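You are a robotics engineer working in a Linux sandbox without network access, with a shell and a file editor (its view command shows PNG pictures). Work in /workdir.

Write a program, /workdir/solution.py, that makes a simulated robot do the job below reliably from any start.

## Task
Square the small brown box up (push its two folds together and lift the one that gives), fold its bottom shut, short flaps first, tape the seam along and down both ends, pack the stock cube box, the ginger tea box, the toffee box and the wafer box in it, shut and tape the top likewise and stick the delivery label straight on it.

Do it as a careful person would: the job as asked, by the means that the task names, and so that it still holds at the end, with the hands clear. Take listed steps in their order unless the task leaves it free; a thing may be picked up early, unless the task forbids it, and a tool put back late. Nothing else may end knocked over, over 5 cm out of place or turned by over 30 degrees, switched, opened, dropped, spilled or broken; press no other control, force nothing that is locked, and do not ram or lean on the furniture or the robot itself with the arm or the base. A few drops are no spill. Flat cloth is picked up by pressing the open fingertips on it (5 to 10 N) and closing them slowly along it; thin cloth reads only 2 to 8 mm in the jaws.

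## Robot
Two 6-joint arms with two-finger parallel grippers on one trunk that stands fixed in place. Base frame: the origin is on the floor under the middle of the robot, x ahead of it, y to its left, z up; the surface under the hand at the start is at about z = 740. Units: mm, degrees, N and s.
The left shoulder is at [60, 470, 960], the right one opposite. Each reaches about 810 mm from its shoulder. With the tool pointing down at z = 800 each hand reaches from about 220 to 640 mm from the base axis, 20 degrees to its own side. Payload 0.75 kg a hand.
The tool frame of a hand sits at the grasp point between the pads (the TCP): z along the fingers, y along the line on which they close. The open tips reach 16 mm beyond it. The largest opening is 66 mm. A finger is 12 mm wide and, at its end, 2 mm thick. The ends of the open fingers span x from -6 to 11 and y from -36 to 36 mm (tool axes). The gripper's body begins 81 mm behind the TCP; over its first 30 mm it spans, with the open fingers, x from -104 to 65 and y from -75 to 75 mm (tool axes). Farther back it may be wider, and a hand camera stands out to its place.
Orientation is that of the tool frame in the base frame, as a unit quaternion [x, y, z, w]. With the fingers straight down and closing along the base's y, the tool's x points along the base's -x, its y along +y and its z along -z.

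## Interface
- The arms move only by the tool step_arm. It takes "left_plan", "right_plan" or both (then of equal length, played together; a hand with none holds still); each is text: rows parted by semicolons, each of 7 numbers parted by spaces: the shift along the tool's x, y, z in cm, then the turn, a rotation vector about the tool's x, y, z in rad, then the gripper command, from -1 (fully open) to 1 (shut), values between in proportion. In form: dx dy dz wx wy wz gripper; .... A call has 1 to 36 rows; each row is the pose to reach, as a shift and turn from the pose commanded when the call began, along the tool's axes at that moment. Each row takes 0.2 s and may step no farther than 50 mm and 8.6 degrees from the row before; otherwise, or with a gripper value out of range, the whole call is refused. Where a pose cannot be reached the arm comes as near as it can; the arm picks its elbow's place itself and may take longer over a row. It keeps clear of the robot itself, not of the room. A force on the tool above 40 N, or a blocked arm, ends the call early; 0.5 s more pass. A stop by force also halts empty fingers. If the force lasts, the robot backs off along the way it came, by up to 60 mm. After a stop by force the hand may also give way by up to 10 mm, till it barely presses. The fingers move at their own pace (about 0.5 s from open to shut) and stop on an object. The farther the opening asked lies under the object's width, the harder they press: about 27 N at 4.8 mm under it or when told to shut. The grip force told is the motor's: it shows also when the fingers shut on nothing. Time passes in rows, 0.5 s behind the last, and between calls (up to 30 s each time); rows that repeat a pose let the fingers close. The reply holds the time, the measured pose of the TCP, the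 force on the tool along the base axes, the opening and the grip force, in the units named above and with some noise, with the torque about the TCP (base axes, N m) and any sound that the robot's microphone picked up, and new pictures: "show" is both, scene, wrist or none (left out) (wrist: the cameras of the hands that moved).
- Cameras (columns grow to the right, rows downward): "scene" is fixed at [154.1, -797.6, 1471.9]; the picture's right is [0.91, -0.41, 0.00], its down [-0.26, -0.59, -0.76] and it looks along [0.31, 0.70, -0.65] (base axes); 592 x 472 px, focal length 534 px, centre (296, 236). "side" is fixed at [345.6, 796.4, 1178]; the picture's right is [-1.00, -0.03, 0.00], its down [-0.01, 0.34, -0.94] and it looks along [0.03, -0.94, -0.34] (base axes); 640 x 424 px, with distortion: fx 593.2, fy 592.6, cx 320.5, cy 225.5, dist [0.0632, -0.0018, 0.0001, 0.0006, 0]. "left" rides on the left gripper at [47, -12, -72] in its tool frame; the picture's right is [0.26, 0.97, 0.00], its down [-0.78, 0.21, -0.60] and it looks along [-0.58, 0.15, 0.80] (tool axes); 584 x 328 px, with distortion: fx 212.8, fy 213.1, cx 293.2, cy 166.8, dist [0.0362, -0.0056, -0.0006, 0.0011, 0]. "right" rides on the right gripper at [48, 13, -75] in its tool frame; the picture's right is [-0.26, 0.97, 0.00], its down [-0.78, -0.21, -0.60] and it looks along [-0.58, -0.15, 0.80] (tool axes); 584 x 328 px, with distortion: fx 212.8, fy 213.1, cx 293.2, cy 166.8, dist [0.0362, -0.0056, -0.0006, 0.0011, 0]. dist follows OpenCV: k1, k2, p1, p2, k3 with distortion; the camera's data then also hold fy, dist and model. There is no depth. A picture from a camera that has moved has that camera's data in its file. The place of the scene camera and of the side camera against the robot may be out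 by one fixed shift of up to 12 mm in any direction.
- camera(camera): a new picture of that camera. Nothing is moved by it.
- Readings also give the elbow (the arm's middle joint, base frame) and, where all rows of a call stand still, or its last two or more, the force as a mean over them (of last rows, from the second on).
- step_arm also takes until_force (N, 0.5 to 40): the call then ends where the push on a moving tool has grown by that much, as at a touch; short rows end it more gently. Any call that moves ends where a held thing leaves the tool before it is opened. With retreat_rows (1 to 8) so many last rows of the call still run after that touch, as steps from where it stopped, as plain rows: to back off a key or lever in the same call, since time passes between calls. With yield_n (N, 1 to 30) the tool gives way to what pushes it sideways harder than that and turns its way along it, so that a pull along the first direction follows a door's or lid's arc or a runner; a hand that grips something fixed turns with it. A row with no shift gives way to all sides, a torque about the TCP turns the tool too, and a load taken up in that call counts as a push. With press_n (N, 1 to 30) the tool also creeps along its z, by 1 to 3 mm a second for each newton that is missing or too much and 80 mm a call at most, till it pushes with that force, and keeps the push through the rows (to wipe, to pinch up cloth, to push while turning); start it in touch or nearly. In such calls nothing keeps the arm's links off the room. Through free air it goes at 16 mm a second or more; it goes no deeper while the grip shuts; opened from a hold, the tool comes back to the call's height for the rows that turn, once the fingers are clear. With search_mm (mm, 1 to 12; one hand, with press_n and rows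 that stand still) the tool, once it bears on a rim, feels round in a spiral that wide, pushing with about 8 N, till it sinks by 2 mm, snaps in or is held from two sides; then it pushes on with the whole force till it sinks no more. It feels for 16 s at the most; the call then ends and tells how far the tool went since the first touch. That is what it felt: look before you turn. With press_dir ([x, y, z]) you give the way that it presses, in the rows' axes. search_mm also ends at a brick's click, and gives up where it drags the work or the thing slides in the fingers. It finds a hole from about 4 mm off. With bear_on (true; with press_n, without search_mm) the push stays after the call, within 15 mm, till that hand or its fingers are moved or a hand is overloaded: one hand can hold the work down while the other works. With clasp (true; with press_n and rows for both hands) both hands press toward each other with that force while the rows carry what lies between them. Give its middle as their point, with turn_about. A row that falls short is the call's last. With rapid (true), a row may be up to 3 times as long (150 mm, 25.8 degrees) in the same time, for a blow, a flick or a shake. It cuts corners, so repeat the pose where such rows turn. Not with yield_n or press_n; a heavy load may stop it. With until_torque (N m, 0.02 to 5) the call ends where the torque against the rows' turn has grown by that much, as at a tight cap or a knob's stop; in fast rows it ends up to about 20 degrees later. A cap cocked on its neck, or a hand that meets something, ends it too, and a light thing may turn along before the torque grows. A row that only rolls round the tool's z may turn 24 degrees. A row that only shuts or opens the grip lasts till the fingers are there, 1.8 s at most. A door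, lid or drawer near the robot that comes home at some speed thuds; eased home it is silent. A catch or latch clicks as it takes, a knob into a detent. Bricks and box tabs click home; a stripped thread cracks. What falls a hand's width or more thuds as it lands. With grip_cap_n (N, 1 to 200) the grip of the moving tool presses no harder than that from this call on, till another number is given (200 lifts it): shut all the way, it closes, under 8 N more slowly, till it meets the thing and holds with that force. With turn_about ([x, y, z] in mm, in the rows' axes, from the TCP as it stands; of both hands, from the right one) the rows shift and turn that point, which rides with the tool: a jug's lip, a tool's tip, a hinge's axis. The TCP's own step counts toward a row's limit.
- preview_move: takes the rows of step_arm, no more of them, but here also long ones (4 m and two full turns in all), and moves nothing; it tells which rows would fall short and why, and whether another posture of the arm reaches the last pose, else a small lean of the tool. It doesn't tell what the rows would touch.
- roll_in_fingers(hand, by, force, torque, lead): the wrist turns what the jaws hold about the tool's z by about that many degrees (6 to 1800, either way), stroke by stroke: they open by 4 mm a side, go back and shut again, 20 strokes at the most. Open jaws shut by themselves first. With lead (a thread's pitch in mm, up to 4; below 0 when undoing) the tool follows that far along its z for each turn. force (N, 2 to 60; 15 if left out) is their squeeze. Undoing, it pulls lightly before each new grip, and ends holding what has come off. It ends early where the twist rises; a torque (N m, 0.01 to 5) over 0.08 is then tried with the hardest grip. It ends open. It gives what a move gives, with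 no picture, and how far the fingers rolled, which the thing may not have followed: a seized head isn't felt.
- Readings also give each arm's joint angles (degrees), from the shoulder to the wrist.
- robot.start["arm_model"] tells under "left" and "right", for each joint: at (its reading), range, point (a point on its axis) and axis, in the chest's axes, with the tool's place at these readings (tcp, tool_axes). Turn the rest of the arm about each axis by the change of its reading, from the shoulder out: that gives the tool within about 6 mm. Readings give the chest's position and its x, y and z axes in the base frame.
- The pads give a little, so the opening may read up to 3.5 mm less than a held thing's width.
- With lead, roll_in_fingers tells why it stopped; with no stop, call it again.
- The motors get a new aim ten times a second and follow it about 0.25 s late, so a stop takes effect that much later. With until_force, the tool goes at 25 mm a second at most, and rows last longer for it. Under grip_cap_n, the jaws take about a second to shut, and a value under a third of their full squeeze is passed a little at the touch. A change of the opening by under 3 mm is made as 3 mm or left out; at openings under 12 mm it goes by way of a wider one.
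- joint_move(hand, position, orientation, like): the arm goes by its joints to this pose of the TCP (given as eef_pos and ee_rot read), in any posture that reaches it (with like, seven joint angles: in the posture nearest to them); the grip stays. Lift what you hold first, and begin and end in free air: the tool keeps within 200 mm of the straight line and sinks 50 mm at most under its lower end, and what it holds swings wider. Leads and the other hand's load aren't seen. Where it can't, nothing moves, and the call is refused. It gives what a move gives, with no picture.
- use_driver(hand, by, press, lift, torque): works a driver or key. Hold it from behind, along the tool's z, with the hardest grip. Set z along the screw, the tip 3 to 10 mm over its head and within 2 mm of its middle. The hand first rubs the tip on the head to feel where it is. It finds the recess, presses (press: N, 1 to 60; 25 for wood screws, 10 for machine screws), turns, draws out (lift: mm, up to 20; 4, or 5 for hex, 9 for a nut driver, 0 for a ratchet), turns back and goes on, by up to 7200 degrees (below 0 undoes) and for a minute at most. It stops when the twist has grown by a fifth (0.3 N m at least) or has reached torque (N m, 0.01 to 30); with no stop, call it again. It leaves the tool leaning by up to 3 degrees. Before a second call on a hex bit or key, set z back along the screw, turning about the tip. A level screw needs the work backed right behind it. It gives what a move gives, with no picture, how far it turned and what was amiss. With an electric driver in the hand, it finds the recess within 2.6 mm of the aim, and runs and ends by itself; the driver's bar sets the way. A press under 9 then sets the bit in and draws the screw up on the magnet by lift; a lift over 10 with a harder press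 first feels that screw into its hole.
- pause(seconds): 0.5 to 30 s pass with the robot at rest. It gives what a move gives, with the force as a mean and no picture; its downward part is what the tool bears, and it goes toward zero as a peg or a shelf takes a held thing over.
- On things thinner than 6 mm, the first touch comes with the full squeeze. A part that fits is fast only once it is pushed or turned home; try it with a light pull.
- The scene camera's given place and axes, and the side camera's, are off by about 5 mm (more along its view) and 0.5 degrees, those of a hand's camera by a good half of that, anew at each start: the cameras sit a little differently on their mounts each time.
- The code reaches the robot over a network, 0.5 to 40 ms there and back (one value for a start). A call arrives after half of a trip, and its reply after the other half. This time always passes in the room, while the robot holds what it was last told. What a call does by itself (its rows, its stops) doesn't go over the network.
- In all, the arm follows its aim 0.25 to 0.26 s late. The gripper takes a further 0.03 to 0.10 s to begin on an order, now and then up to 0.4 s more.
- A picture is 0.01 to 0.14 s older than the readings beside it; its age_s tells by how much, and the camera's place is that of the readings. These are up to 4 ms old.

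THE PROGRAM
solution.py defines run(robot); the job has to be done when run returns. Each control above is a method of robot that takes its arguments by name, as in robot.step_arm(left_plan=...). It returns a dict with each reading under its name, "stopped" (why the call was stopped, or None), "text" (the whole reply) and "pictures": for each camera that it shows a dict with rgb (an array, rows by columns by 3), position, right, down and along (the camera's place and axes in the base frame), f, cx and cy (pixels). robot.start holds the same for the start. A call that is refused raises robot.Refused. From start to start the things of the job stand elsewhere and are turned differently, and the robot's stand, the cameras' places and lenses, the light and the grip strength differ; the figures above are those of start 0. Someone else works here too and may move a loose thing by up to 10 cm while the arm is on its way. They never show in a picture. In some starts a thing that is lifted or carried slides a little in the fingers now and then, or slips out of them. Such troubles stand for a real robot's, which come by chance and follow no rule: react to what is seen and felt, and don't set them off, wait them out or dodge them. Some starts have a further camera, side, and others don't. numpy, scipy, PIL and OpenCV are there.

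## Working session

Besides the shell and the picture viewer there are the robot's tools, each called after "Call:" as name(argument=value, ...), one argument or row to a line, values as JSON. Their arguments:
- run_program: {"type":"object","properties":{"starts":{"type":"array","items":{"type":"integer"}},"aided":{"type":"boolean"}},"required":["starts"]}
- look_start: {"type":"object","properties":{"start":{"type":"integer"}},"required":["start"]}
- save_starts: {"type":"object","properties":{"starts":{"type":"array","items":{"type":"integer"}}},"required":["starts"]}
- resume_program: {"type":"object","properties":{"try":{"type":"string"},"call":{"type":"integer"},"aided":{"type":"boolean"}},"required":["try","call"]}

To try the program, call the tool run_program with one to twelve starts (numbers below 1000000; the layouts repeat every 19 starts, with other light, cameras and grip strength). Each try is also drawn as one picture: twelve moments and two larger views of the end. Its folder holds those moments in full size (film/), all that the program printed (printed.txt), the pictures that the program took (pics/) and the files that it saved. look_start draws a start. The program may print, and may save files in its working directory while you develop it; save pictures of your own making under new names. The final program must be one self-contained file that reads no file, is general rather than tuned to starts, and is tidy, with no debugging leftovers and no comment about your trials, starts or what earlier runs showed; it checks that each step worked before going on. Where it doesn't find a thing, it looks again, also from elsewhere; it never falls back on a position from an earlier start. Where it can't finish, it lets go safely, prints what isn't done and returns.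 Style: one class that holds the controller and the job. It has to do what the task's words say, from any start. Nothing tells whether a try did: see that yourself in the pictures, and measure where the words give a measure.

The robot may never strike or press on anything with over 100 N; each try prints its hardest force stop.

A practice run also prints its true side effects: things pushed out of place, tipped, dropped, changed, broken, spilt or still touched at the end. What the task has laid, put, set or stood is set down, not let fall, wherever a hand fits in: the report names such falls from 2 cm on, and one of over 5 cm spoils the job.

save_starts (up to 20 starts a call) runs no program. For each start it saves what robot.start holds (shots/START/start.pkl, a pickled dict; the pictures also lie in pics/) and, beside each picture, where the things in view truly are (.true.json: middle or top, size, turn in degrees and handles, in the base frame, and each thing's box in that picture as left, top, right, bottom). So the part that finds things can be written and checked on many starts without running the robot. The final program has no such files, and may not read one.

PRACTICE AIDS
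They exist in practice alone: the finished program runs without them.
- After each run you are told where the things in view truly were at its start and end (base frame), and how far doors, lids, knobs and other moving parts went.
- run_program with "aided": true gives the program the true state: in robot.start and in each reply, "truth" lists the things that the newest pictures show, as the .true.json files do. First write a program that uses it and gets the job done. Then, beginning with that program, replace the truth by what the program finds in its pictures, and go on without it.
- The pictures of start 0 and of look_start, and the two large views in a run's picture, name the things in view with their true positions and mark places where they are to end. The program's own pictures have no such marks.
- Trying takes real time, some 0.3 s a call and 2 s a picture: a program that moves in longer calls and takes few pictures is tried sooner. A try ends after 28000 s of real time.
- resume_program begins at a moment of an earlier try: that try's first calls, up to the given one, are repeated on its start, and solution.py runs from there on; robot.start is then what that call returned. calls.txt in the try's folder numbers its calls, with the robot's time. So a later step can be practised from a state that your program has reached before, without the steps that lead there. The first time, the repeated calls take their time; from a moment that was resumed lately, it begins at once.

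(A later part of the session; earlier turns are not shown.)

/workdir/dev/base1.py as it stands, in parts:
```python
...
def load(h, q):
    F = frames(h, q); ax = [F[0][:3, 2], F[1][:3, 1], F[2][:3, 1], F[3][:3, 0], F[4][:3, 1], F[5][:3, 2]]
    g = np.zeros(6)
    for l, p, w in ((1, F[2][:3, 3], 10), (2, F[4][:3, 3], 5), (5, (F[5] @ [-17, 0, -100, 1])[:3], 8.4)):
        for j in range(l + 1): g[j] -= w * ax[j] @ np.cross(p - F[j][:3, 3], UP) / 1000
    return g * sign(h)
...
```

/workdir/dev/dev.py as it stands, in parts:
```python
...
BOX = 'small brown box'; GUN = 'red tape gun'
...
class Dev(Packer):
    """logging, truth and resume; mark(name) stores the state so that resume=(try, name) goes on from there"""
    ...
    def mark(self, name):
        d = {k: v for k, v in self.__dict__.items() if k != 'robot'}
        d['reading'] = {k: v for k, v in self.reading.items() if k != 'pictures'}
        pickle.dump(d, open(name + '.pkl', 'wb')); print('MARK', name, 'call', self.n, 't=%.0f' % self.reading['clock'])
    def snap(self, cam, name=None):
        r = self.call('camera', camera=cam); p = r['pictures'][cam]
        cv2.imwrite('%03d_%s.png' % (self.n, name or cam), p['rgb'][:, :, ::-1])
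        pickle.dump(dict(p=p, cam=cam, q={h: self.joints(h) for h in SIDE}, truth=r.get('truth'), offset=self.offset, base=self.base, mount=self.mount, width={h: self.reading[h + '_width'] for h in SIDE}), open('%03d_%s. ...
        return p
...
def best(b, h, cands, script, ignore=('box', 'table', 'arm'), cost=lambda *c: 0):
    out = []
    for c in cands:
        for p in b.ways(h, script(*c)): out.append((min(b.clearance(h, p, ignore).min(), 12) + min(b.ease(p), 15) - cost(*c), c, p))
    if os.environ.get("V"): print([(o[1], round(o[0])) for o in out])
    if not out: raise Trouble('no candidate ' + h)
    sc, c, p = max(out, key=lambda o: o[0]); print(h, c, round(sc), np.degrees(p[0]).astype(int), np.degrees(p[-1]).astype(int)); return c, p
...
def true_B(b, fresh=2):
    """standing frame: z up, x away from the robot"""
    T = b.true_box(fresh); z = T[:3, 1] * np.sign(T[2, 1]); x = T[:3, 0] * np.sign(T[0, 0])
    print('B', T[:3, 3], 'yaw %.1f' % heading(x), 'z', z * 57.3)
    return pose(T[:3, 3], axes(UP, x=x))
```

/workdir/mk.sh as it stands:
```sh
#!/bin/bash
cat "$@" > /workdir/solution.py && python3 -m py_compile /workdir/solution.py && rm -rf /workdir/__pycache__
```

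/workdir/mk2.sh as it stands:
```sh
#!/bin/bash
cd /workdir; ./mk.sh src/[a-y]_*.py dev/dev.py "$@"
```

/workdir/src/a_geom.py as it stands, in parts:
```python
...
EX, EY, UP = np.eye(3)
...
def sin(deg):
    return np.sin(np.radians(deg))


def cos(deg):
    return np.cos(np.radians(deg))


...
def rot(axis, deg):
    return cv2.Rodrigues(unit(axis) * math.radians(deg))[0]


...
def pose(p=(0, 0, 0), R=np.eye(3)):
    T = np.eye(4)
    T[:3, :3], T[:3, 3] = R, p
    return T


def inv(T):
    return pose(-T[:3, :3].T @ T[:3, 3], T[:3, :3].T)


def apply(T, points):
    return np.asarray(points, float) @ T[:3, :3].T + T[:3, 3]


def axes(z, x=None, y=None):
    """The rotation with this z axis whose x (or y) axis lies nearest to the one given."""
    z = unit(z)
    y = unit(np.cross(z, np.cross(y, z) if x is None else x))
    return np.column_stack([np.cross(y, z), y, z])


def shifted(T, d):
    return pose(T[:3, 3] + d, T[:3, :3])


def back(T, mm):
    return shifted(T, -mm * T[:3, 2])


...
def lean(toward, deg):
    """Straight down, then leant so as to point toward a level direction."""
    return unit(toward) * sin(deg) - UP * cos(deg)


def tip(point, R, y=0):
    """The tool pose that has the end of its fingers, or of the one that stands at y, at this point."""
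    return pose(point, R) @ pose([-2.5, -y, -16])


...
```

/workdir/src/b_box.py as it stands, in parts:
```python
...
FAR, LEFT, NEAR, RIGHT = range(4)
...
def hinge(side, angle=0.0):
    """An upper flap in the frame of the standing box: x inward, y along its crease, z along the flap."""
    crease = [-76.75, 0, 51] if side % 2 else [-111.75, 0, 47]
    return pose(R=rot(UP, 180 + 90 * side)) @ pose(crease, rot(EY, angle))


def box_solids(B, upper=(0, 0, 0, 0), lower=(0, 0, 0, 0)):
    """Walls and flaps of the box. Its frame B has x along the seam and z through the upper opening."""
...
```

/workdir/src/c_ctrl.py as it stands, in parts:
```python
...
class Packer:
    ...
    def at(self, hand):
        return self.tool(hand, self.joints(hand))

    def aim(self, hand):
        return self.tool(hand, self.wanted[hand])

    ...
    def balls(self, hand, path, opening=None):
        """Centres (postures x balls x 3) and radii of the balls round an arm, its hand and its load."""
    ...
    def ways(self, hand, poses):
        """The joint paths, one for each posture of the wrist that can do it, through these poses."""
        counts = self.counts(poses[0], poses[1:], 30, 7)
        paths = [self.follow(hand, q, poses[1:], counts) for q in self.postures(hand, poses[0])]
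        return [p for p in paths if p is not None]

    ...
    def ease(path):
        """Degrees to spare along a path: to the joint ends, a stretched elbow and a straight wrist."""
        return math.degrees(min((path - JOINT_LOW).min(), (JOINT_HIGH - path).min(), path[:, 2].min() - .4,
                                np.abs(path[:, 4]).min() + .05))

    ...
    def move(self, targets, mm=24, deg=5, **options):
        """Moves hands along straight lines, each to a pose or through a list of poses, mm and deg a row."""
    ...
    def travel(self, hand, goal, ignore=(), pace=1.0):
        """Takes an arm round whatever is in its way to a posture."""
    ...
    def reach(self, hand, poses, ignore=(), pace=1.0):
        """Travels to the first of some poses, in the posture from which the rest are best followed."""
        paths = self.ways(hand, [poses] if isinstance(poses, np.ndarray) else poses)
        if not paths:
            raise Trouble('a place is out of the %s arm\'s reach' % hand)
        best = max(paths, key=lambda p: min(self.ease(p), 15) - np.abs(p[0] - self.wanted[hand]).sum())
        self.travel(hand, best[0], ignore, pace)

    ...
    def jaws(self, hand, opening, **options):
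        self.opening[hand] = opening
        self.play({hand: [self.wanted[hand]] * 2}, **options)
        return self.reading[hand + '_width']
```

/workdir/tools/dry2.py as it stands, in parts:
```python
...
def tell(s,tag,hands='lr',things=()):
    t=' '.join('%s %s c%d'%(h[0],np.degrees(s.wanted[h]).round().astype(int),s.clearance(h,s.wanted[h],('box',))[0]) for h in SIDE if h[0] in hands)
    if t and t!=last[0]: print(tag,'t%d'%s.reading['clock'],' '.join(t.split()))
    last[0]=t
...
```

Call:
resume_program(
  try="029_start14",
  call=56,
  aided=true,
)

```text
start 14: the program crashed; ended at 154 s after 19 calls; force stops 1, the hardest at 40 N; side effects: order carton is still touched; order carton back is still touched; picture: runs/031_start14/film.png
truly, at the start (base frame, mm): small brown box middle [390.0, -75.0, 742.0], turned -90.0 degrees; stock cube box middle [315.0, 94.0, 755.0], turned -118.0 degrees; small brown box inside top [345.0, -75.0, 818.0], turned -90.0 degrees; ginger tea box middle [398.0, 232.0, 760.0], turned 8.0 degrees; toffee box middle [455.0, 147.0, 756.0], turned -86.0 degrees; wafer box middle [436.0, 321.0, 759.0], turned 7.0 degrees; delivery label middle [545.0, 180.0, 815.0], turned -90.0 degrees; label feeder middle [571.0, 180.0, 777.0], turned -90.0 degrees; small brown box left bottom flap middle [305.0, -40.0, 748.0], turned to 0.0 degrees (shut 90.0, open 0.0); small brown box front bottom flap middle [301.0, -75.0, 742.0], turned to 0.0 degrees (shut 90.0, open 0.0); small brown box left wall middle [390.0, -40.0, 748.0], turned to 2.0 degrees (shut 90.0, open 0.0); small brown box back bottom flap middle [301.0, -225.0, 751.0], turned to 0.0 degrees (shut 90.0, open 0.0); small brown box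 back wall middle [390.0, -225.0, 751.0], turned to 178.0 degrees (shut 90.0, open 0.0); small brown box right bottom flap middle [305.0, -260.0, 744.0], turned to -0.0 degrees (shut 90.0, open 0.0); small brown box left top flap middle [475.0, -40.0, 748.0], turned to 0.0 degrees (shut 90.0, open 0.0); small brown box front top flap middle [479.0, -75.0, 742.0], turned to 0.0 degrees (shut 90.0, open 0.0)
truly, at the end (base frame, mm): small brown box middle [365.0, -128.0, 866.0], turned -175.0 degrees; stock cube box middle [315.0, 94.0, 755.0], turned -118.0 degrees; small brown box inside top [372.0, -205.0, 911.0], turned -175.0 degrees; ginger tea box middle [398.0, 232.0, 760.0], turned 8.0 degrees; toffee box middle [455.0, 147.0, 756.0], turned -86.0 degrees; wafer box middle [436.0, 321.0, 759.0], turned 7.0 degrees; delivery label middle [545.0, 180.0, 815.0], turned -90.0 degrees; small brown box back bottom flap middle [378.0, -280.0, 955.0], turned to 1.5 degrees (shut 90.0, open 0.0); small brown box front bottom flap middle [365.0, -129.0, 955.0], turned to 1.5 degrees (shut 90.0, open 0.0); small brown box back wall middle [378.0, -282.0, 866.0], turned to 90.5 degrees (shut 90.0, open 0.0); small brown box left bottom flap middle [447.0, -198.0, 928.0], turned to 67.7 degrees (shut 90.0, open 0.0); small brown box right bottom flap middle [295.0, -212.0, 927.0], turned to 68.5 degrees (shut 90.0, open 0.0); small brown box back top flap middle [378.0, -282.0, 778.0], turned to -0.3 degrees (shut 90.0, open 0.0); small brown box right wall middle [260.0, -215.0, 866.0], turned to 89.5 degrees (shut 90.0, open 0.0); small brown box left top flap middle [483.0, -195.0, 781.0], turned to 0.0 degrees (shut 90.0, open 0.0); small brown box right top flap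 middle [260.0, -215.0, 781.0], turned to 0.0 degrees (shut 90.0, open 0.0)
truly, parts that move: small brown box left bottom flap turns from 90 (shut) to 0 (open) degrees: 0 at the start, 0 to 133 on the way, 67.7 at the end; small brown box front bottom flap turns from 90 (shut) to 0 (open) degrees: 0 at the start, -10 to 5.5 on the way, 1.5 at the end; small brown box left wall turns from 90 (shut) to 0 (open) degrees: 2 at the start, 2 to 89.9 on the way, 89.5 at the end; small brown box back bottom flap turns from 90 (shut) to 0 (open) degrees: 0 at the start, -3.9 to 7.2 on the way, 1.5 at the end; small brown box back wall turns from 90 (shut) to 0 (open) degrees: 178 at the start, 90.2 to 178 on the way, 90.5 at the end; small brown box right bottom flap turns from 90 (shut) to 0 (open) degrees: -0 at the start, -0 to 105.9 on the way, 68.5 at the end; small brown box left top flap turns from 90 (shut) to 0 (open) degrees: 0 at the start, 0 to 0 on the way, 0 at the end; small brown box front top flap turns from 90 (shut) to 0 (open) degrees: 0 at the start, -1.9 to 8.8 on the way, 7.3 at the end
t=126
64 left flap t=137 | L [377 -77 981] e[ 3 2 -3] F[-4 8 -1] w65.9 | R [ 402 -192 908] e[1 0 1] F[ 2 -1 4] w65.3 | bbf -2 btf 1 fbf 6 lbf 100 lw 87 rbf 98 | small [373 -86 873] y-173 t93 []
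65 left flap t=138 | L [ 381 -106 968] e[4 3 0] F[-5 10 1] w65.9 | R [ 403 -193 907] e[ 1 -1 0] F[ 1 -2 4] w65.3 | bbf -1 btf 4 fbf 3 lbf 109 lw 87 rbf 106 | small [ 376 -110 892] y-174 t101 []
66 left flap t=140 | L [ 388 -117 942] e[10 7 9] F[-4 16 7] w65.9 | R [ 405 -197 905] e[ 3 -5 -3] F[ 1 -8 4] w65.3 | bbf 2 btf 14 fbf -10 lbf 108 lw 87 rbf 106 | small [ 379 -128 884] y-174 t99 []
69 right off t=142 | L [ 378 -124 932] e[-1 0 -1] F[-4 4 1] w65.9 | R [ 360 -197 1024] e[ 1 -1 -4] F[ 2 0 -2] w65.6 | fbf -1 ftf 1 lbf 68 lw 87 rbf 69 | small [ 365 -143 866] y-175 t90 []
MARK leftshut call 69 t=142
B [ 370.5 -217.6  865.6] yaw 5.0 z [-0.7 -2.1 57.3]
right (45, 1) 28 [ -3   4 111  45  75  67] [ 11   9 116  52  59  67]
71 right flap t=150 | L [ 387 -118 930] e[ 9 6 -3] F[-3 18 1] w65.9 | R [ 407 -298 971] e[ 5 -15 -3] F[ 2 -15 4] w50.6 | bbf 7 fbf 2 ftf -2 lbf 68 lw 90 rbf 69 | small [ 365 -140 866] y-174 t87 []
72 right flap t=152 | L [ 399 -110 926] e[20 14 -7] F[-2 29 3] w65.6 | R [ 413 -295 940] e[ 14 -33 -6] F[ 3 -32 7] w50.2 | bbf 7 fbf 2 ftf 6 lbf 68 lw 90 rbf 69 | small [ 365 -131 866] y-175 t88 []
73 right flap t=153 | L [ 402 -108 926] e[23 16 -7] F[-2 31 5] w65.6 | R [ 413 -295 924] e[ 14 -35 -4] F[ 4 -38 11] w50.6 | bbf 2 fbf 2 ftf 9 lbf 68 lw 90 rbf 69 | small [ 365 -128 866] y-175 t90 []
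  > 74 stopped in row 1 (right hand): the force on the tool passed its limit at 40 N (the readings are from after the stop); the commanded pose is now the measured one
74 right flap t=154 | L [ 402 -107 926] e[24 17 -7] F[1 2 2] w65.9 | R [ 414 -296 925] e[0 0 0] F[-1 -3 3] w50.6 | bbf 2 fbf 2 ftf 7 lbf 68 lw 90 rbf 68 | small [ 365 -128 866] y-175 t90 []
MARK shut call 75 t=154
Traceback (most recent call last):
  File "solution.py", line 557, in run
    b.move({'left': [V(0, 7, 0), V(38, 7, 0), V(38, 0, 0)]}); b.tell('pivot', 'lr', [BOX]); b.move({'left': V(38, 0, -6)})
    ~~~~~~^^^^^^^^^^^^^^^^^^^^^^^^^^^^^^^^^^^^^^^^^^^^^^^^^^
  File "solution.py", line 395, in move
    raise Trouble('a move is out of reach')
<run_path>.Trouble: a move is out of reach
```

```bash
cd /workdir
cat > exp/e20.py <<'E'
def flank(B, f, a, t, s, side, sink=0, r=77, reach=22):
    """closed jaws, tool tilted inward by t, the flank on the flap's edge (or the tip on its face)"""
    H = hinge(f); R = hinge(f, t)[:3, :3] @ axes(-UP, y=side * EX)
    u = max(a, t + 23)
    p = np.array([r * sin(a), s, r * cos(a)]) - reach * np.array([sin(u), 0, cos(u)]) + 4.5 * np.array([-cos(u), 0, sin(u)])
    return B @ tip(apply(H, p) - sink * UP, R)
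def run(robot):
    b = Dev(robot, 14, resume=('025_start14', 'stood')); live = hasattr(robot, 'camera')
    B = true_B(b); up = [0, 0, 0, 0]
    def fold(f, s):
        b.solids['box'] = box_solids(B, up); b.opening['right'] = 0
        def script(side, end):
            S = [flank(B, f, a, 36, s, side, k) for a, k in ((0, -40), (0, -4), (3, 8), (15, 8), (30, 6), (45, 5), (60, 4))] + [flank(B, f, 76, 18, s, side, 3, 76)]
            return S + ([flank(B, f, 91, -15, s, side, 3, 74)] if f == RIGHT else [flank(B, f, a, end, s, side, 2, r) for a, r in ((92, 72), (112, 68), (130, 66))])
        c, p = best(b, 'right', itertools.product((1, -1), (0, 10)), script, cost=lambda s, e: e / 20)
        S = script(*c); b.travel('right', p[0]); b.move({'right': S[1]}, mm=15)
        for T in (S[2:4], S[4:7], S[7:]):
            b.move({'right': T}, mm=7); b.tell('fold', 'r', [BOX])
        return S
    for f in (NEAR, FAR):
        S = fold(f, 0)
        b.move({'right': [S[-3], shifted(S[-3], 100 * UP)]}); b.snap('scene'); b.tell('off', 'r', [BOX]); up[f] = 68
        B = true_B(b) if live else B
    b.mark('shorts'); b.solids['box'] = box_solids(B, up); b.opening['left'] = 66; b.opening['right'] = 66
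    def LP(a, psi, sink):
        R = hinge(LEFT)[:3, :3] @ axes(lean(EX, 90 - psi), x=UP)
        return B @ pose(apply(hinge(LEFT, a), [0, 0, 76]) - sink * UP, R) @ pose([13.5, 0, 6])
    L = [LP(0, 12, -35), LP(0, 12, -4), LP(3, 12, 9), LP(15, 13, 9), LP(30, 16, 7), LP(45, 19, 6), LP(60, 23, 5), LP(76, 27, 4), LP(92, 31, 4)]
    Q = lambda x, z: B @ tip([x, -36, 48.75 + z], axes(lean(EX, 25), x=EY), 33)
    S = [Q(52, 120), Q(52, 30), Q(48, -6)]
    b.reach('right', S); b.move({'right': S[1]}); b.move({'right': S[2]}, mm=6); b.tell('hold', 'r', [BOX])
    b.reach('left', L); b.snap('left'); b.move({'left': L[1]}, mm=15)
    for T in (L[2:4], L[4:6]):
        b.move({'left': T}, mm=7); b.tell('left flap', 'l', [BOX])
    b.move({'right': [shifted(S[-1], 30 * UP), back(shifted(S[-1], 30 * UP), 100)]}); b.move({'left': L[6:]}, mm=7); b.snap('scene'); b.tell('left shut', 'l', [BOX])
    b.move({'left': [L[-2], L[-3], LP(50, 20, -20), shifted(LP(50, 30, -60), 110 * EY)]}); b.snap('left'); b.tell('off', 'l', [BOX]); up = [90, 45, 90, 0]
    b.mark('leftshut'); B = true_B(b, 4) if live else B
    S = fold(RIGHT, -55); b.snap('scene'); b.mark('shut'); B = true_B(b) if live else B
    V = lambda a, z, side: B @ tip(apply(hinge(LEFT, a), [-3, 5, 56]) + z * UP, rot(UP, 38) @ axes(lean(-EY, 48), y=side * EX), 33 * side)
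    vs = lambda side: [V(40, 40, side), V(40, 2, side), V(60, 0, side), V(75, 0, side), V(90, -2, side)]
    c, p = best(b, 'left', [(1,), (-1,)], vs, ('box',)); b.travel('left', p[0]); b.move({'left': vs(*c)[1:]}, mm=7); b.tell('both', 'lr', [BOX])
    b.move({'right': shifted(S[-1], [0, -60, 100])}); b.tell('left holds', 'l', [BOX]); b.mark('holds')
    b.snap('scene'); b.snap('left'); b.snap('right')
    for z in (-8, -16): b.move({'left': V(90, z, *c)}); b.tell('left presses', 'l', [BOX])
E
./mk2.sh exp/e20.py && python3 tools/dry2.py 14 2>&1 | grep -v "^fold\|^off"
```

```text
B [ 394.3 -153.5  866.1] yaw -4.6 z [ 0.6 -0.  57.3]
right (1, 0) 27 [ 44  17  78  27 105 143] [ 51  14 101   0  61 148]
right (1, 0) 27 [ 43  20  74 -29  60 -31] [ 37  33  70   0  73 -45]
hold t116 r [ 48 11 109 152 -49 -18] c139
left flap t125 l [ 47 40 71 -86 -46 -108] c14
left flap t126 l [ 50 47 59 -100 -43 -93] c6
left shut t131 l [ 53 57 44 -123 -44 -71] c52
right (-1, 0) 18 [  41   32   54  -27  116 -139] [  31   18   90   13   60 -147]
left (1,) 27 [63 34 59 -7 37 11] [ 64  42  61 -12  27  17]
both t168 l [ 65 43 62 -12 28 18] c38 r [ 32 19 90 13 61 -147] c38
left holds t170 l [ 65 43 62 -12 28 18] c94
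left presses t171 l [ 65 43 62 -13 27 18] c97
left presses t171 l [ 65 44 63 -13 26 19] c101
cpu 0.3
```

Call:
resume_program(
  try="025_start14",
  call=33,
  aided=true,
)

```text
start 14: the program ran to its end; ended at 165 s after 43 calls; force stops 0; side effects: order carton front bottom is still touched; picture: runs/032_start14/film.png
truly, at the start (base frame, mm): small brown box middle [390.0, -75.0, 742.0], turned -90.0 degrees; stock cube box middle [315.0, 94.0, 755.0], turned -118.0 degrees; small brown box inside top [345.0, -75.0, 818.0], turned -90.0 degrees; ginger tea box middle [398.0, 232.0, 760.0], turned 8.0 degrees; toffee box middle [455.0, 147.0, 756.0], turned -86.0 degrees; wafer box middle [436.0, 321.0, 759.0], turned 7.0 degrees; delivery label middle [545.0, 180.0, 815.0], turned -90.0 degrees; label feeder middle [571.0, 180.0, 777.0], turned -90.0 degrees; small brown box left bottom flap middle [305.0, -40.0, 748.0], turned to 0.0 degrees (shut 90.0, open 0.0); small brown box front bottom flap middle [301.0, -75.0, 742.0], turned to 0.0 degrees (shut 90.0, open 0.0); small brown box left wall middle [390.0, -40.0, 748.0], turned to 2.0 degrees (shut 90.0, open 0.0); small brown box back bottom flap middle [301.0, -225.0, 751.0], turned to 0.0 degrees (shut 90.0, open 0.0); small brown box back wall middle [390.0, -225.0, 751.0], turned to 178.0 degrees (shut 90.0, open 0.0); small brown box right bottom flap middle [305.0, -260.0, 744.0], turned to -0.0 degrees (shut 90.0, open 0.0); small brown box left top flap middle [475.0, -40.0, 748.0], turned to 0.0 degrees (shut 90.0, open 0.0); small brown box front top flap middle [479.0, -75.0, 742.0], turned to 0.0 degrees (shut 90.0, open 0.0)
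truly, at the end (base frame, mm): small brown box middle [379.0, -24.0, 866.0], turned -175.0 degrees; stock cube box middle [315.0, 94.0, 755.0], turned -118.0 degrees; small brown box inside top [386.0, -101.0, 911.0], turned -175.0 degrees; ginger tea box middle [398.0, 232.0, 760.0], turned 8.0 degrees; wafer box middle [436.0, 321.0, 759.0], turned 7.0 degrees; delivery label middle [545.0, 180.0, 815.0], turned -90.0 degrees; small brown box front bottom flap middle [383.0, -62.0, 917.0], turned to 90.3 degrees (shut 90.0, open 0.0); small brown box right bottom flap middle [312.0, -107.0, 913.0], turned to 90.0 degrees (shut 90.0, open 0.0); small brown box back bottom flap middle [390.0, -162.0, 952.0], turned to 23.9 degrees (shut 90.0, open 0.0); small brown box left bottom flap middle [459.0, -94.0, 913.0], turned to 90.0 degrees (shut 90.0, open 0.0); small brown box right wall middle [274.0, -110.0, 866.0], turned to 89.6 degrees (shut 90.0, open 0.0); small brown box back wall middle [391.0, -177.0, 866.0], turned to 90.4 degrees (shut 90.0, open 0.0); small brown box left wall middle [497.0, -91.0, 866.0], turned to 89.6 degrees (shut 90.0, open 0.0); small brown box right top flap middle [274.0, -110.0, 782.0], turned to 0.0 degrees (shut 90.0, open 0.0); small brown box back top flap middle [391.0, -177.0, 778.0], turned to 0.0 degrees (shut 90.0, open 0.0); small brown box left top flap middle [497.0, -91.0, 782.0], turned to -0.0 degrees (shut 90.0, open 0.0)
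truly, parts that move: small brown box left bottom flap turns from 90 (shut) to 0 (open) degrees: 0 at the start, 0 to 121.6 on the way, 90 at the end; small brown box front bottom flap turns from 90 (shut) to 0 (open) degrees: 0 at the start, -0.4 to 90.3 on the way, 90.3 at the end; small brown box left wall turns from 90 (shut) to 0 (open) degrees: 2 at the start, 2 to 89.6 on the way, 89.6 at the end; small brown box back bottom flap turns from 90 (shut) to 0 (open) degrees: 0 at the start, -4.9 to 48.6 on the way, 23.9 at the end; small brown box back wall turns from 90 (shut) to 0 (open) degrees: 178 at the start, 90.1 to 178 on the way, 90.4 at the end; small brown box right bottom flap turns from 90 (shut) to 0 (open) degrees: -0 at the start, -0 to 131.4 on the way, 90 at the end; small brown box left top flap turns from 90 (shut) to 0 (open) degrees: 0 at the start, 0 to 0 on the way, -0 at the end; small brown box front top flap turns from 90 (shut) to 0 (open) degrees: 0 at the start, -1.6 to 7.7 on the way, 0.8 at the end
869] y179 t90 []
48 off t=106 | R [ 452 -154 1027] e[-3 1 -3] F[-5 -4 -2] w0.0 | bbf -1 btf 1 bw 93 lbf 62 rbf 67 rw 87 | small [400 -82 866] y179 t90 []
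B [ 395.  -159.1  866.3] yaw -2.2 z [-0.1 -0.1 57.3]
MARK shorts call 48 t=106
51 hold t=116 | R [ 407 -196 920] e[ 2 2 10] F[ 1 0 15] w65.6 | bbf -1 bw 93 ftf 1 lbf 84 rbf 88 rw 87 | small [392 -81 866] y179 t90 []
55 left flap t=124 | L [ 397 -109 1001] e[0 2 8] F[-5 8 5] w65.9 | bbf 2 btf 3 bw 92 fbf 10 ftf -1 lbf 85 rbf 88 rw 88 | small [391 -84 866] y179 t90 []
56 left flap t=126 | L [ 396 -145 993] e[ 0 1 17] F[-4 7 8] w65.9 | bbf 5 btf 6 bw 91 fbf 28 ftf -2 lbf 86 rbf 88 rw 89 | small [388 -89 866] y179 t90 []
59 left shut t=131 | L [ 395 -173 928] e[ 0 -3 9] F[-5 4 4] w65.9 | bbf 1 btf 1 bw 91 fbf 86 ftf 8 lbf 90 rbf 89 rw 89 | small [389 -76 866] y178 t88 []
61 off t=133 | L [ 397 -42 1031] e[ 2 1 -4] F[ 4 -4 -1] w65.9 | bbf 1 bw 91 fbf 41 ftf 2 lbf 87 rbf 85 rw 89 | small [388 -71 866] y177 t90 []
MARK leftshut call 61 t=133
B [ 383.5 -148.1  866.4] yaw -2.9 z [-0.   0.  57.3]
right (-1, 0) 18 [  43   30   55  -27  115 -139] [  33   18   90   13   60 -147]
65 fold t=146 | R [ 432 -221 994] e[-1 -2 5] F[-6 -7 6] w0.0 | bbf 9 btf -2 bw 91 fbf 40 ftf 3 lbf 87 rbf 85 rw 89 | small [389 -67 866] y177 t90 []
  > 66 right hand out of reach, approached as far as the arm can: row 9 (row 9: the arm would meet the other arm; short by 8.0 mm and 0.0 degrees)
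66 fold t=148 | R [ 434 -178 969] e[0 0 0] F[-5 -5 5] w0.0 | bbf 49 bw 90 fbf 38 ftf 2 lbf 87 rbf 87 rw 90 | small [388 -67 866] y177 t90 []
67 fold t=151 | R [ 434 -177 933] e[0 3 0] F[4 3 1] w0.0 | bbf 24 btf -1 bw 90 fbf 38 ftf 2 lbf 86 rbf 85 rw 90 | small [379 -22 866] y-175 t90 []
MARK shut call 68 t=151
B [385.2 -99.  866.4] yaw 4.6 z [-0.  -0.  57.3]
left (1,) 27 [ 65  24  76 -23  33  32] [ 66  33  78 -33  25  44]
70 both t=162 | L [358 -94 940] e[ 1 -1 9] F[ 0 -1 6] w65.9 | R [ 434 -179 932] e[ 0 1 -1] F[5 1 0] w0.0 | bbf 24 bw 90 fbf 86 ftf 1 lbf 90 rbf 89 rw 90 | small [379 -24 866] y-175 t90 []
71 left holds t=164 | L [359 -94 940] e[ 1 -1 9] F[ 0 -1 6] w65.9 | bbf 24 bw 90 fbf 86 ftf 1 lbf 90 rbf 89 rw 90 | small [379 -24 866] y-175 t90 []
MARK holds call 71 t=164
75 left presses t=164 | L [358 -95 935] e[ 1 -2 10] F[ 0 -1 7] w65.9 | bbf 24 fbf 90 lbf 90 lw 90 rbf 90 | small [379 -24 866] y-175 t90 []
76 left presses t=165 | L [358 -97 935] e[ 1 -4 18] F[ 1 -2 11] w65.9 | bbf 24 fbf 90 lbf 90 lw 90 rbf 90 | small [379 -24 866] y-175 t90 []
```

```bash
cd /workdir
sed -n '1,6p' exp/e20.py >> dev/dev.py
cat >> dev/dev.py <<'E'
ROLLER = np.array([141, -49, 0.])
def gun_at(B, x, z, phi, y=0):
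    R = axes(-EY, x=EX * cos(phi) - UP * sin(phi))
    return B @ pose([x, y, z] - R @ ROLLER, R)
E
cat > exp/e21.py <<'E'
def run(robot):
    b = Dev(robot, 14, resume=('032_start14', 'leftshut')); live = hasattr(robot, 'camera')
    B = true_B(b, 4); up = [90, 41, 90, 0]; f = RIGHT; s = -55
    b.move({'left': shifted(b.aim('left'), [-30, 130, 30])})
    b.solids['box'] = box_solids(B, up); b.opening['right'] = 0
    script = lambda side: [flank(B, f, a, 36, s, side, k) for a, k in ((0, -40), (0, -4), (3, 8), (15, 8), (30, 6), (45, 5), (60, 4))] + [flank(B, f, 76, 18, s, side, 3, 76), flank(B, f, 91, -15, s, side, 8, 74)]
    c, p = best(b, 'right', [(1,), (-1,)], script); S = script(*c); b.travel('right', p[0]); b.move({'right': S[1]}, mm=15); b.move({'right': S[2:]}, mm=7); b.snap('scene'); b.tell('fold', 'r', [BOX])
    B = true_B(b) if live else B
    V = lambda a, z, side: B @ tip(apply(hinge(LEFT, a), [-3, 5, 56]) + z * UP, rot(UP, 38) @ axes(lean(-EY, 48), y=side * EX), 33 * side)
    vs = lambda side: [V(40, 40, side), V(40, 2, side), V(60, -2, side), V(75, -5, side), V(90, -16, side)]
    c, p = best(b, 'left', [(1,), (-1,)], vs, ('box',)); b.travel('left', p[0]); b.move({'left': vs(*c)[1:]}, mm=7); b.tell('both', 'lr', [BOX])
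    b.move({'right': shifted(S[-1], [0, -60, 100])}); b.snap('scene'); b.tell('left holds', 'l', [BOX]); b.B = B = true_B(b) if live else B
    b.solids['box'] = box_solids(B, [90] * 4); b.mark('holds')
    G = b.G; b.opening['right'] = 44
    grip = lambda side: tip([-31, -18, -18], axes(lean(EX, 19), y=side * EY))
    tape = lambda side: [gun_at(B, *a) @ grip(side) for a in ((160, 60, 85), (126, 0, 85), (126, 65, 85), (0, 65, 80), (-126, 65, 60), (-126, -20, 42), (-140, -20, 80))]
    for side in (1, -1): print(side, [(round(b.ease(p)), np.degrees(p[[0, len(p) // 2, -1]]).astype(int).tolist()) for p in b.ways('right', tape(side))])
    H = grip(1); b.H = H
    b.reach('right', [shifted(G @ H, 90 * UP), G @ H]); b.snap('right'); b.tell('over gun', 'r', [GUN])
    b.move({'right': G @ H}, mm=12); b.jaws('right', 0); b.snap('right'); b.tell('grip', 'r', [GUN])
    b.load['right'] = np.r_[inv(H)[:3, 3], 3.5]; del b.solids[GUN]
    b.held['right'] = np.array([[*apply(inv(H), p[:3]), p[3]] for p in [(35, 11, 0, 58), (95, -25, 0, 36), (135, -42, 0, 32), (-70, -18, -5, 24), (-105, -18, -5, 24), (-138, -18, -5, 24)]])
    b.move({'right': shifted(G @ H, 120 * UP)}, mm=8); b.snap('right'); b.tell('lift', 'r', [GUN]); b.mark('gun')
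    b.reach('right', tape(1)[:4], pace=.6); b.snap('right'); b.snap('scene'); b.snap('left'); b.tell('hang', 'r', [GUN]); print('gun should be', (b.at('right') @ inv(H))[:3, 3]); b.mark('hang')
E
./mk2.sh exp/e21.py && python3 tools/dry2.py 14 2>&1 | grep -v "^fold\|^off"
```

```text
B [ 383.5 -148.1  866.4] yaw -2.9 z [-0.   0.  57.3]
right (-1,) 18 [  43   30   55  -27  115 -139] [  33   18   91   13   59 -148]
left (1,) 27 [ 65  32  63 -11  36  17] [ 66  41  66 -19  25  26]
both t163 l [ 66 42 66 -19 25 26] c36 r [ 33 19 91 14 60 -148] c36
left holds t165 l [ 66 42 66 -19 25 26] c97
1 []
-1 [(12, [[14, 27, 66, -108, -72, 88], [63, -33, 145, -66, -15, 29], [42, -18, 142, -77, -42, 48]])]
over gun t171 r [-12 -2 138 16 25 -33] c45
grip t174 r [-12 16 141 54 7 -73] c-16
lift t177 r [-12 -6 136 13 32 -30] c91
hang t186 r [15 28 67 72 68 88] c128
gun should be [ 579.8 -157.8 1071.1]
cpu 0.2
```

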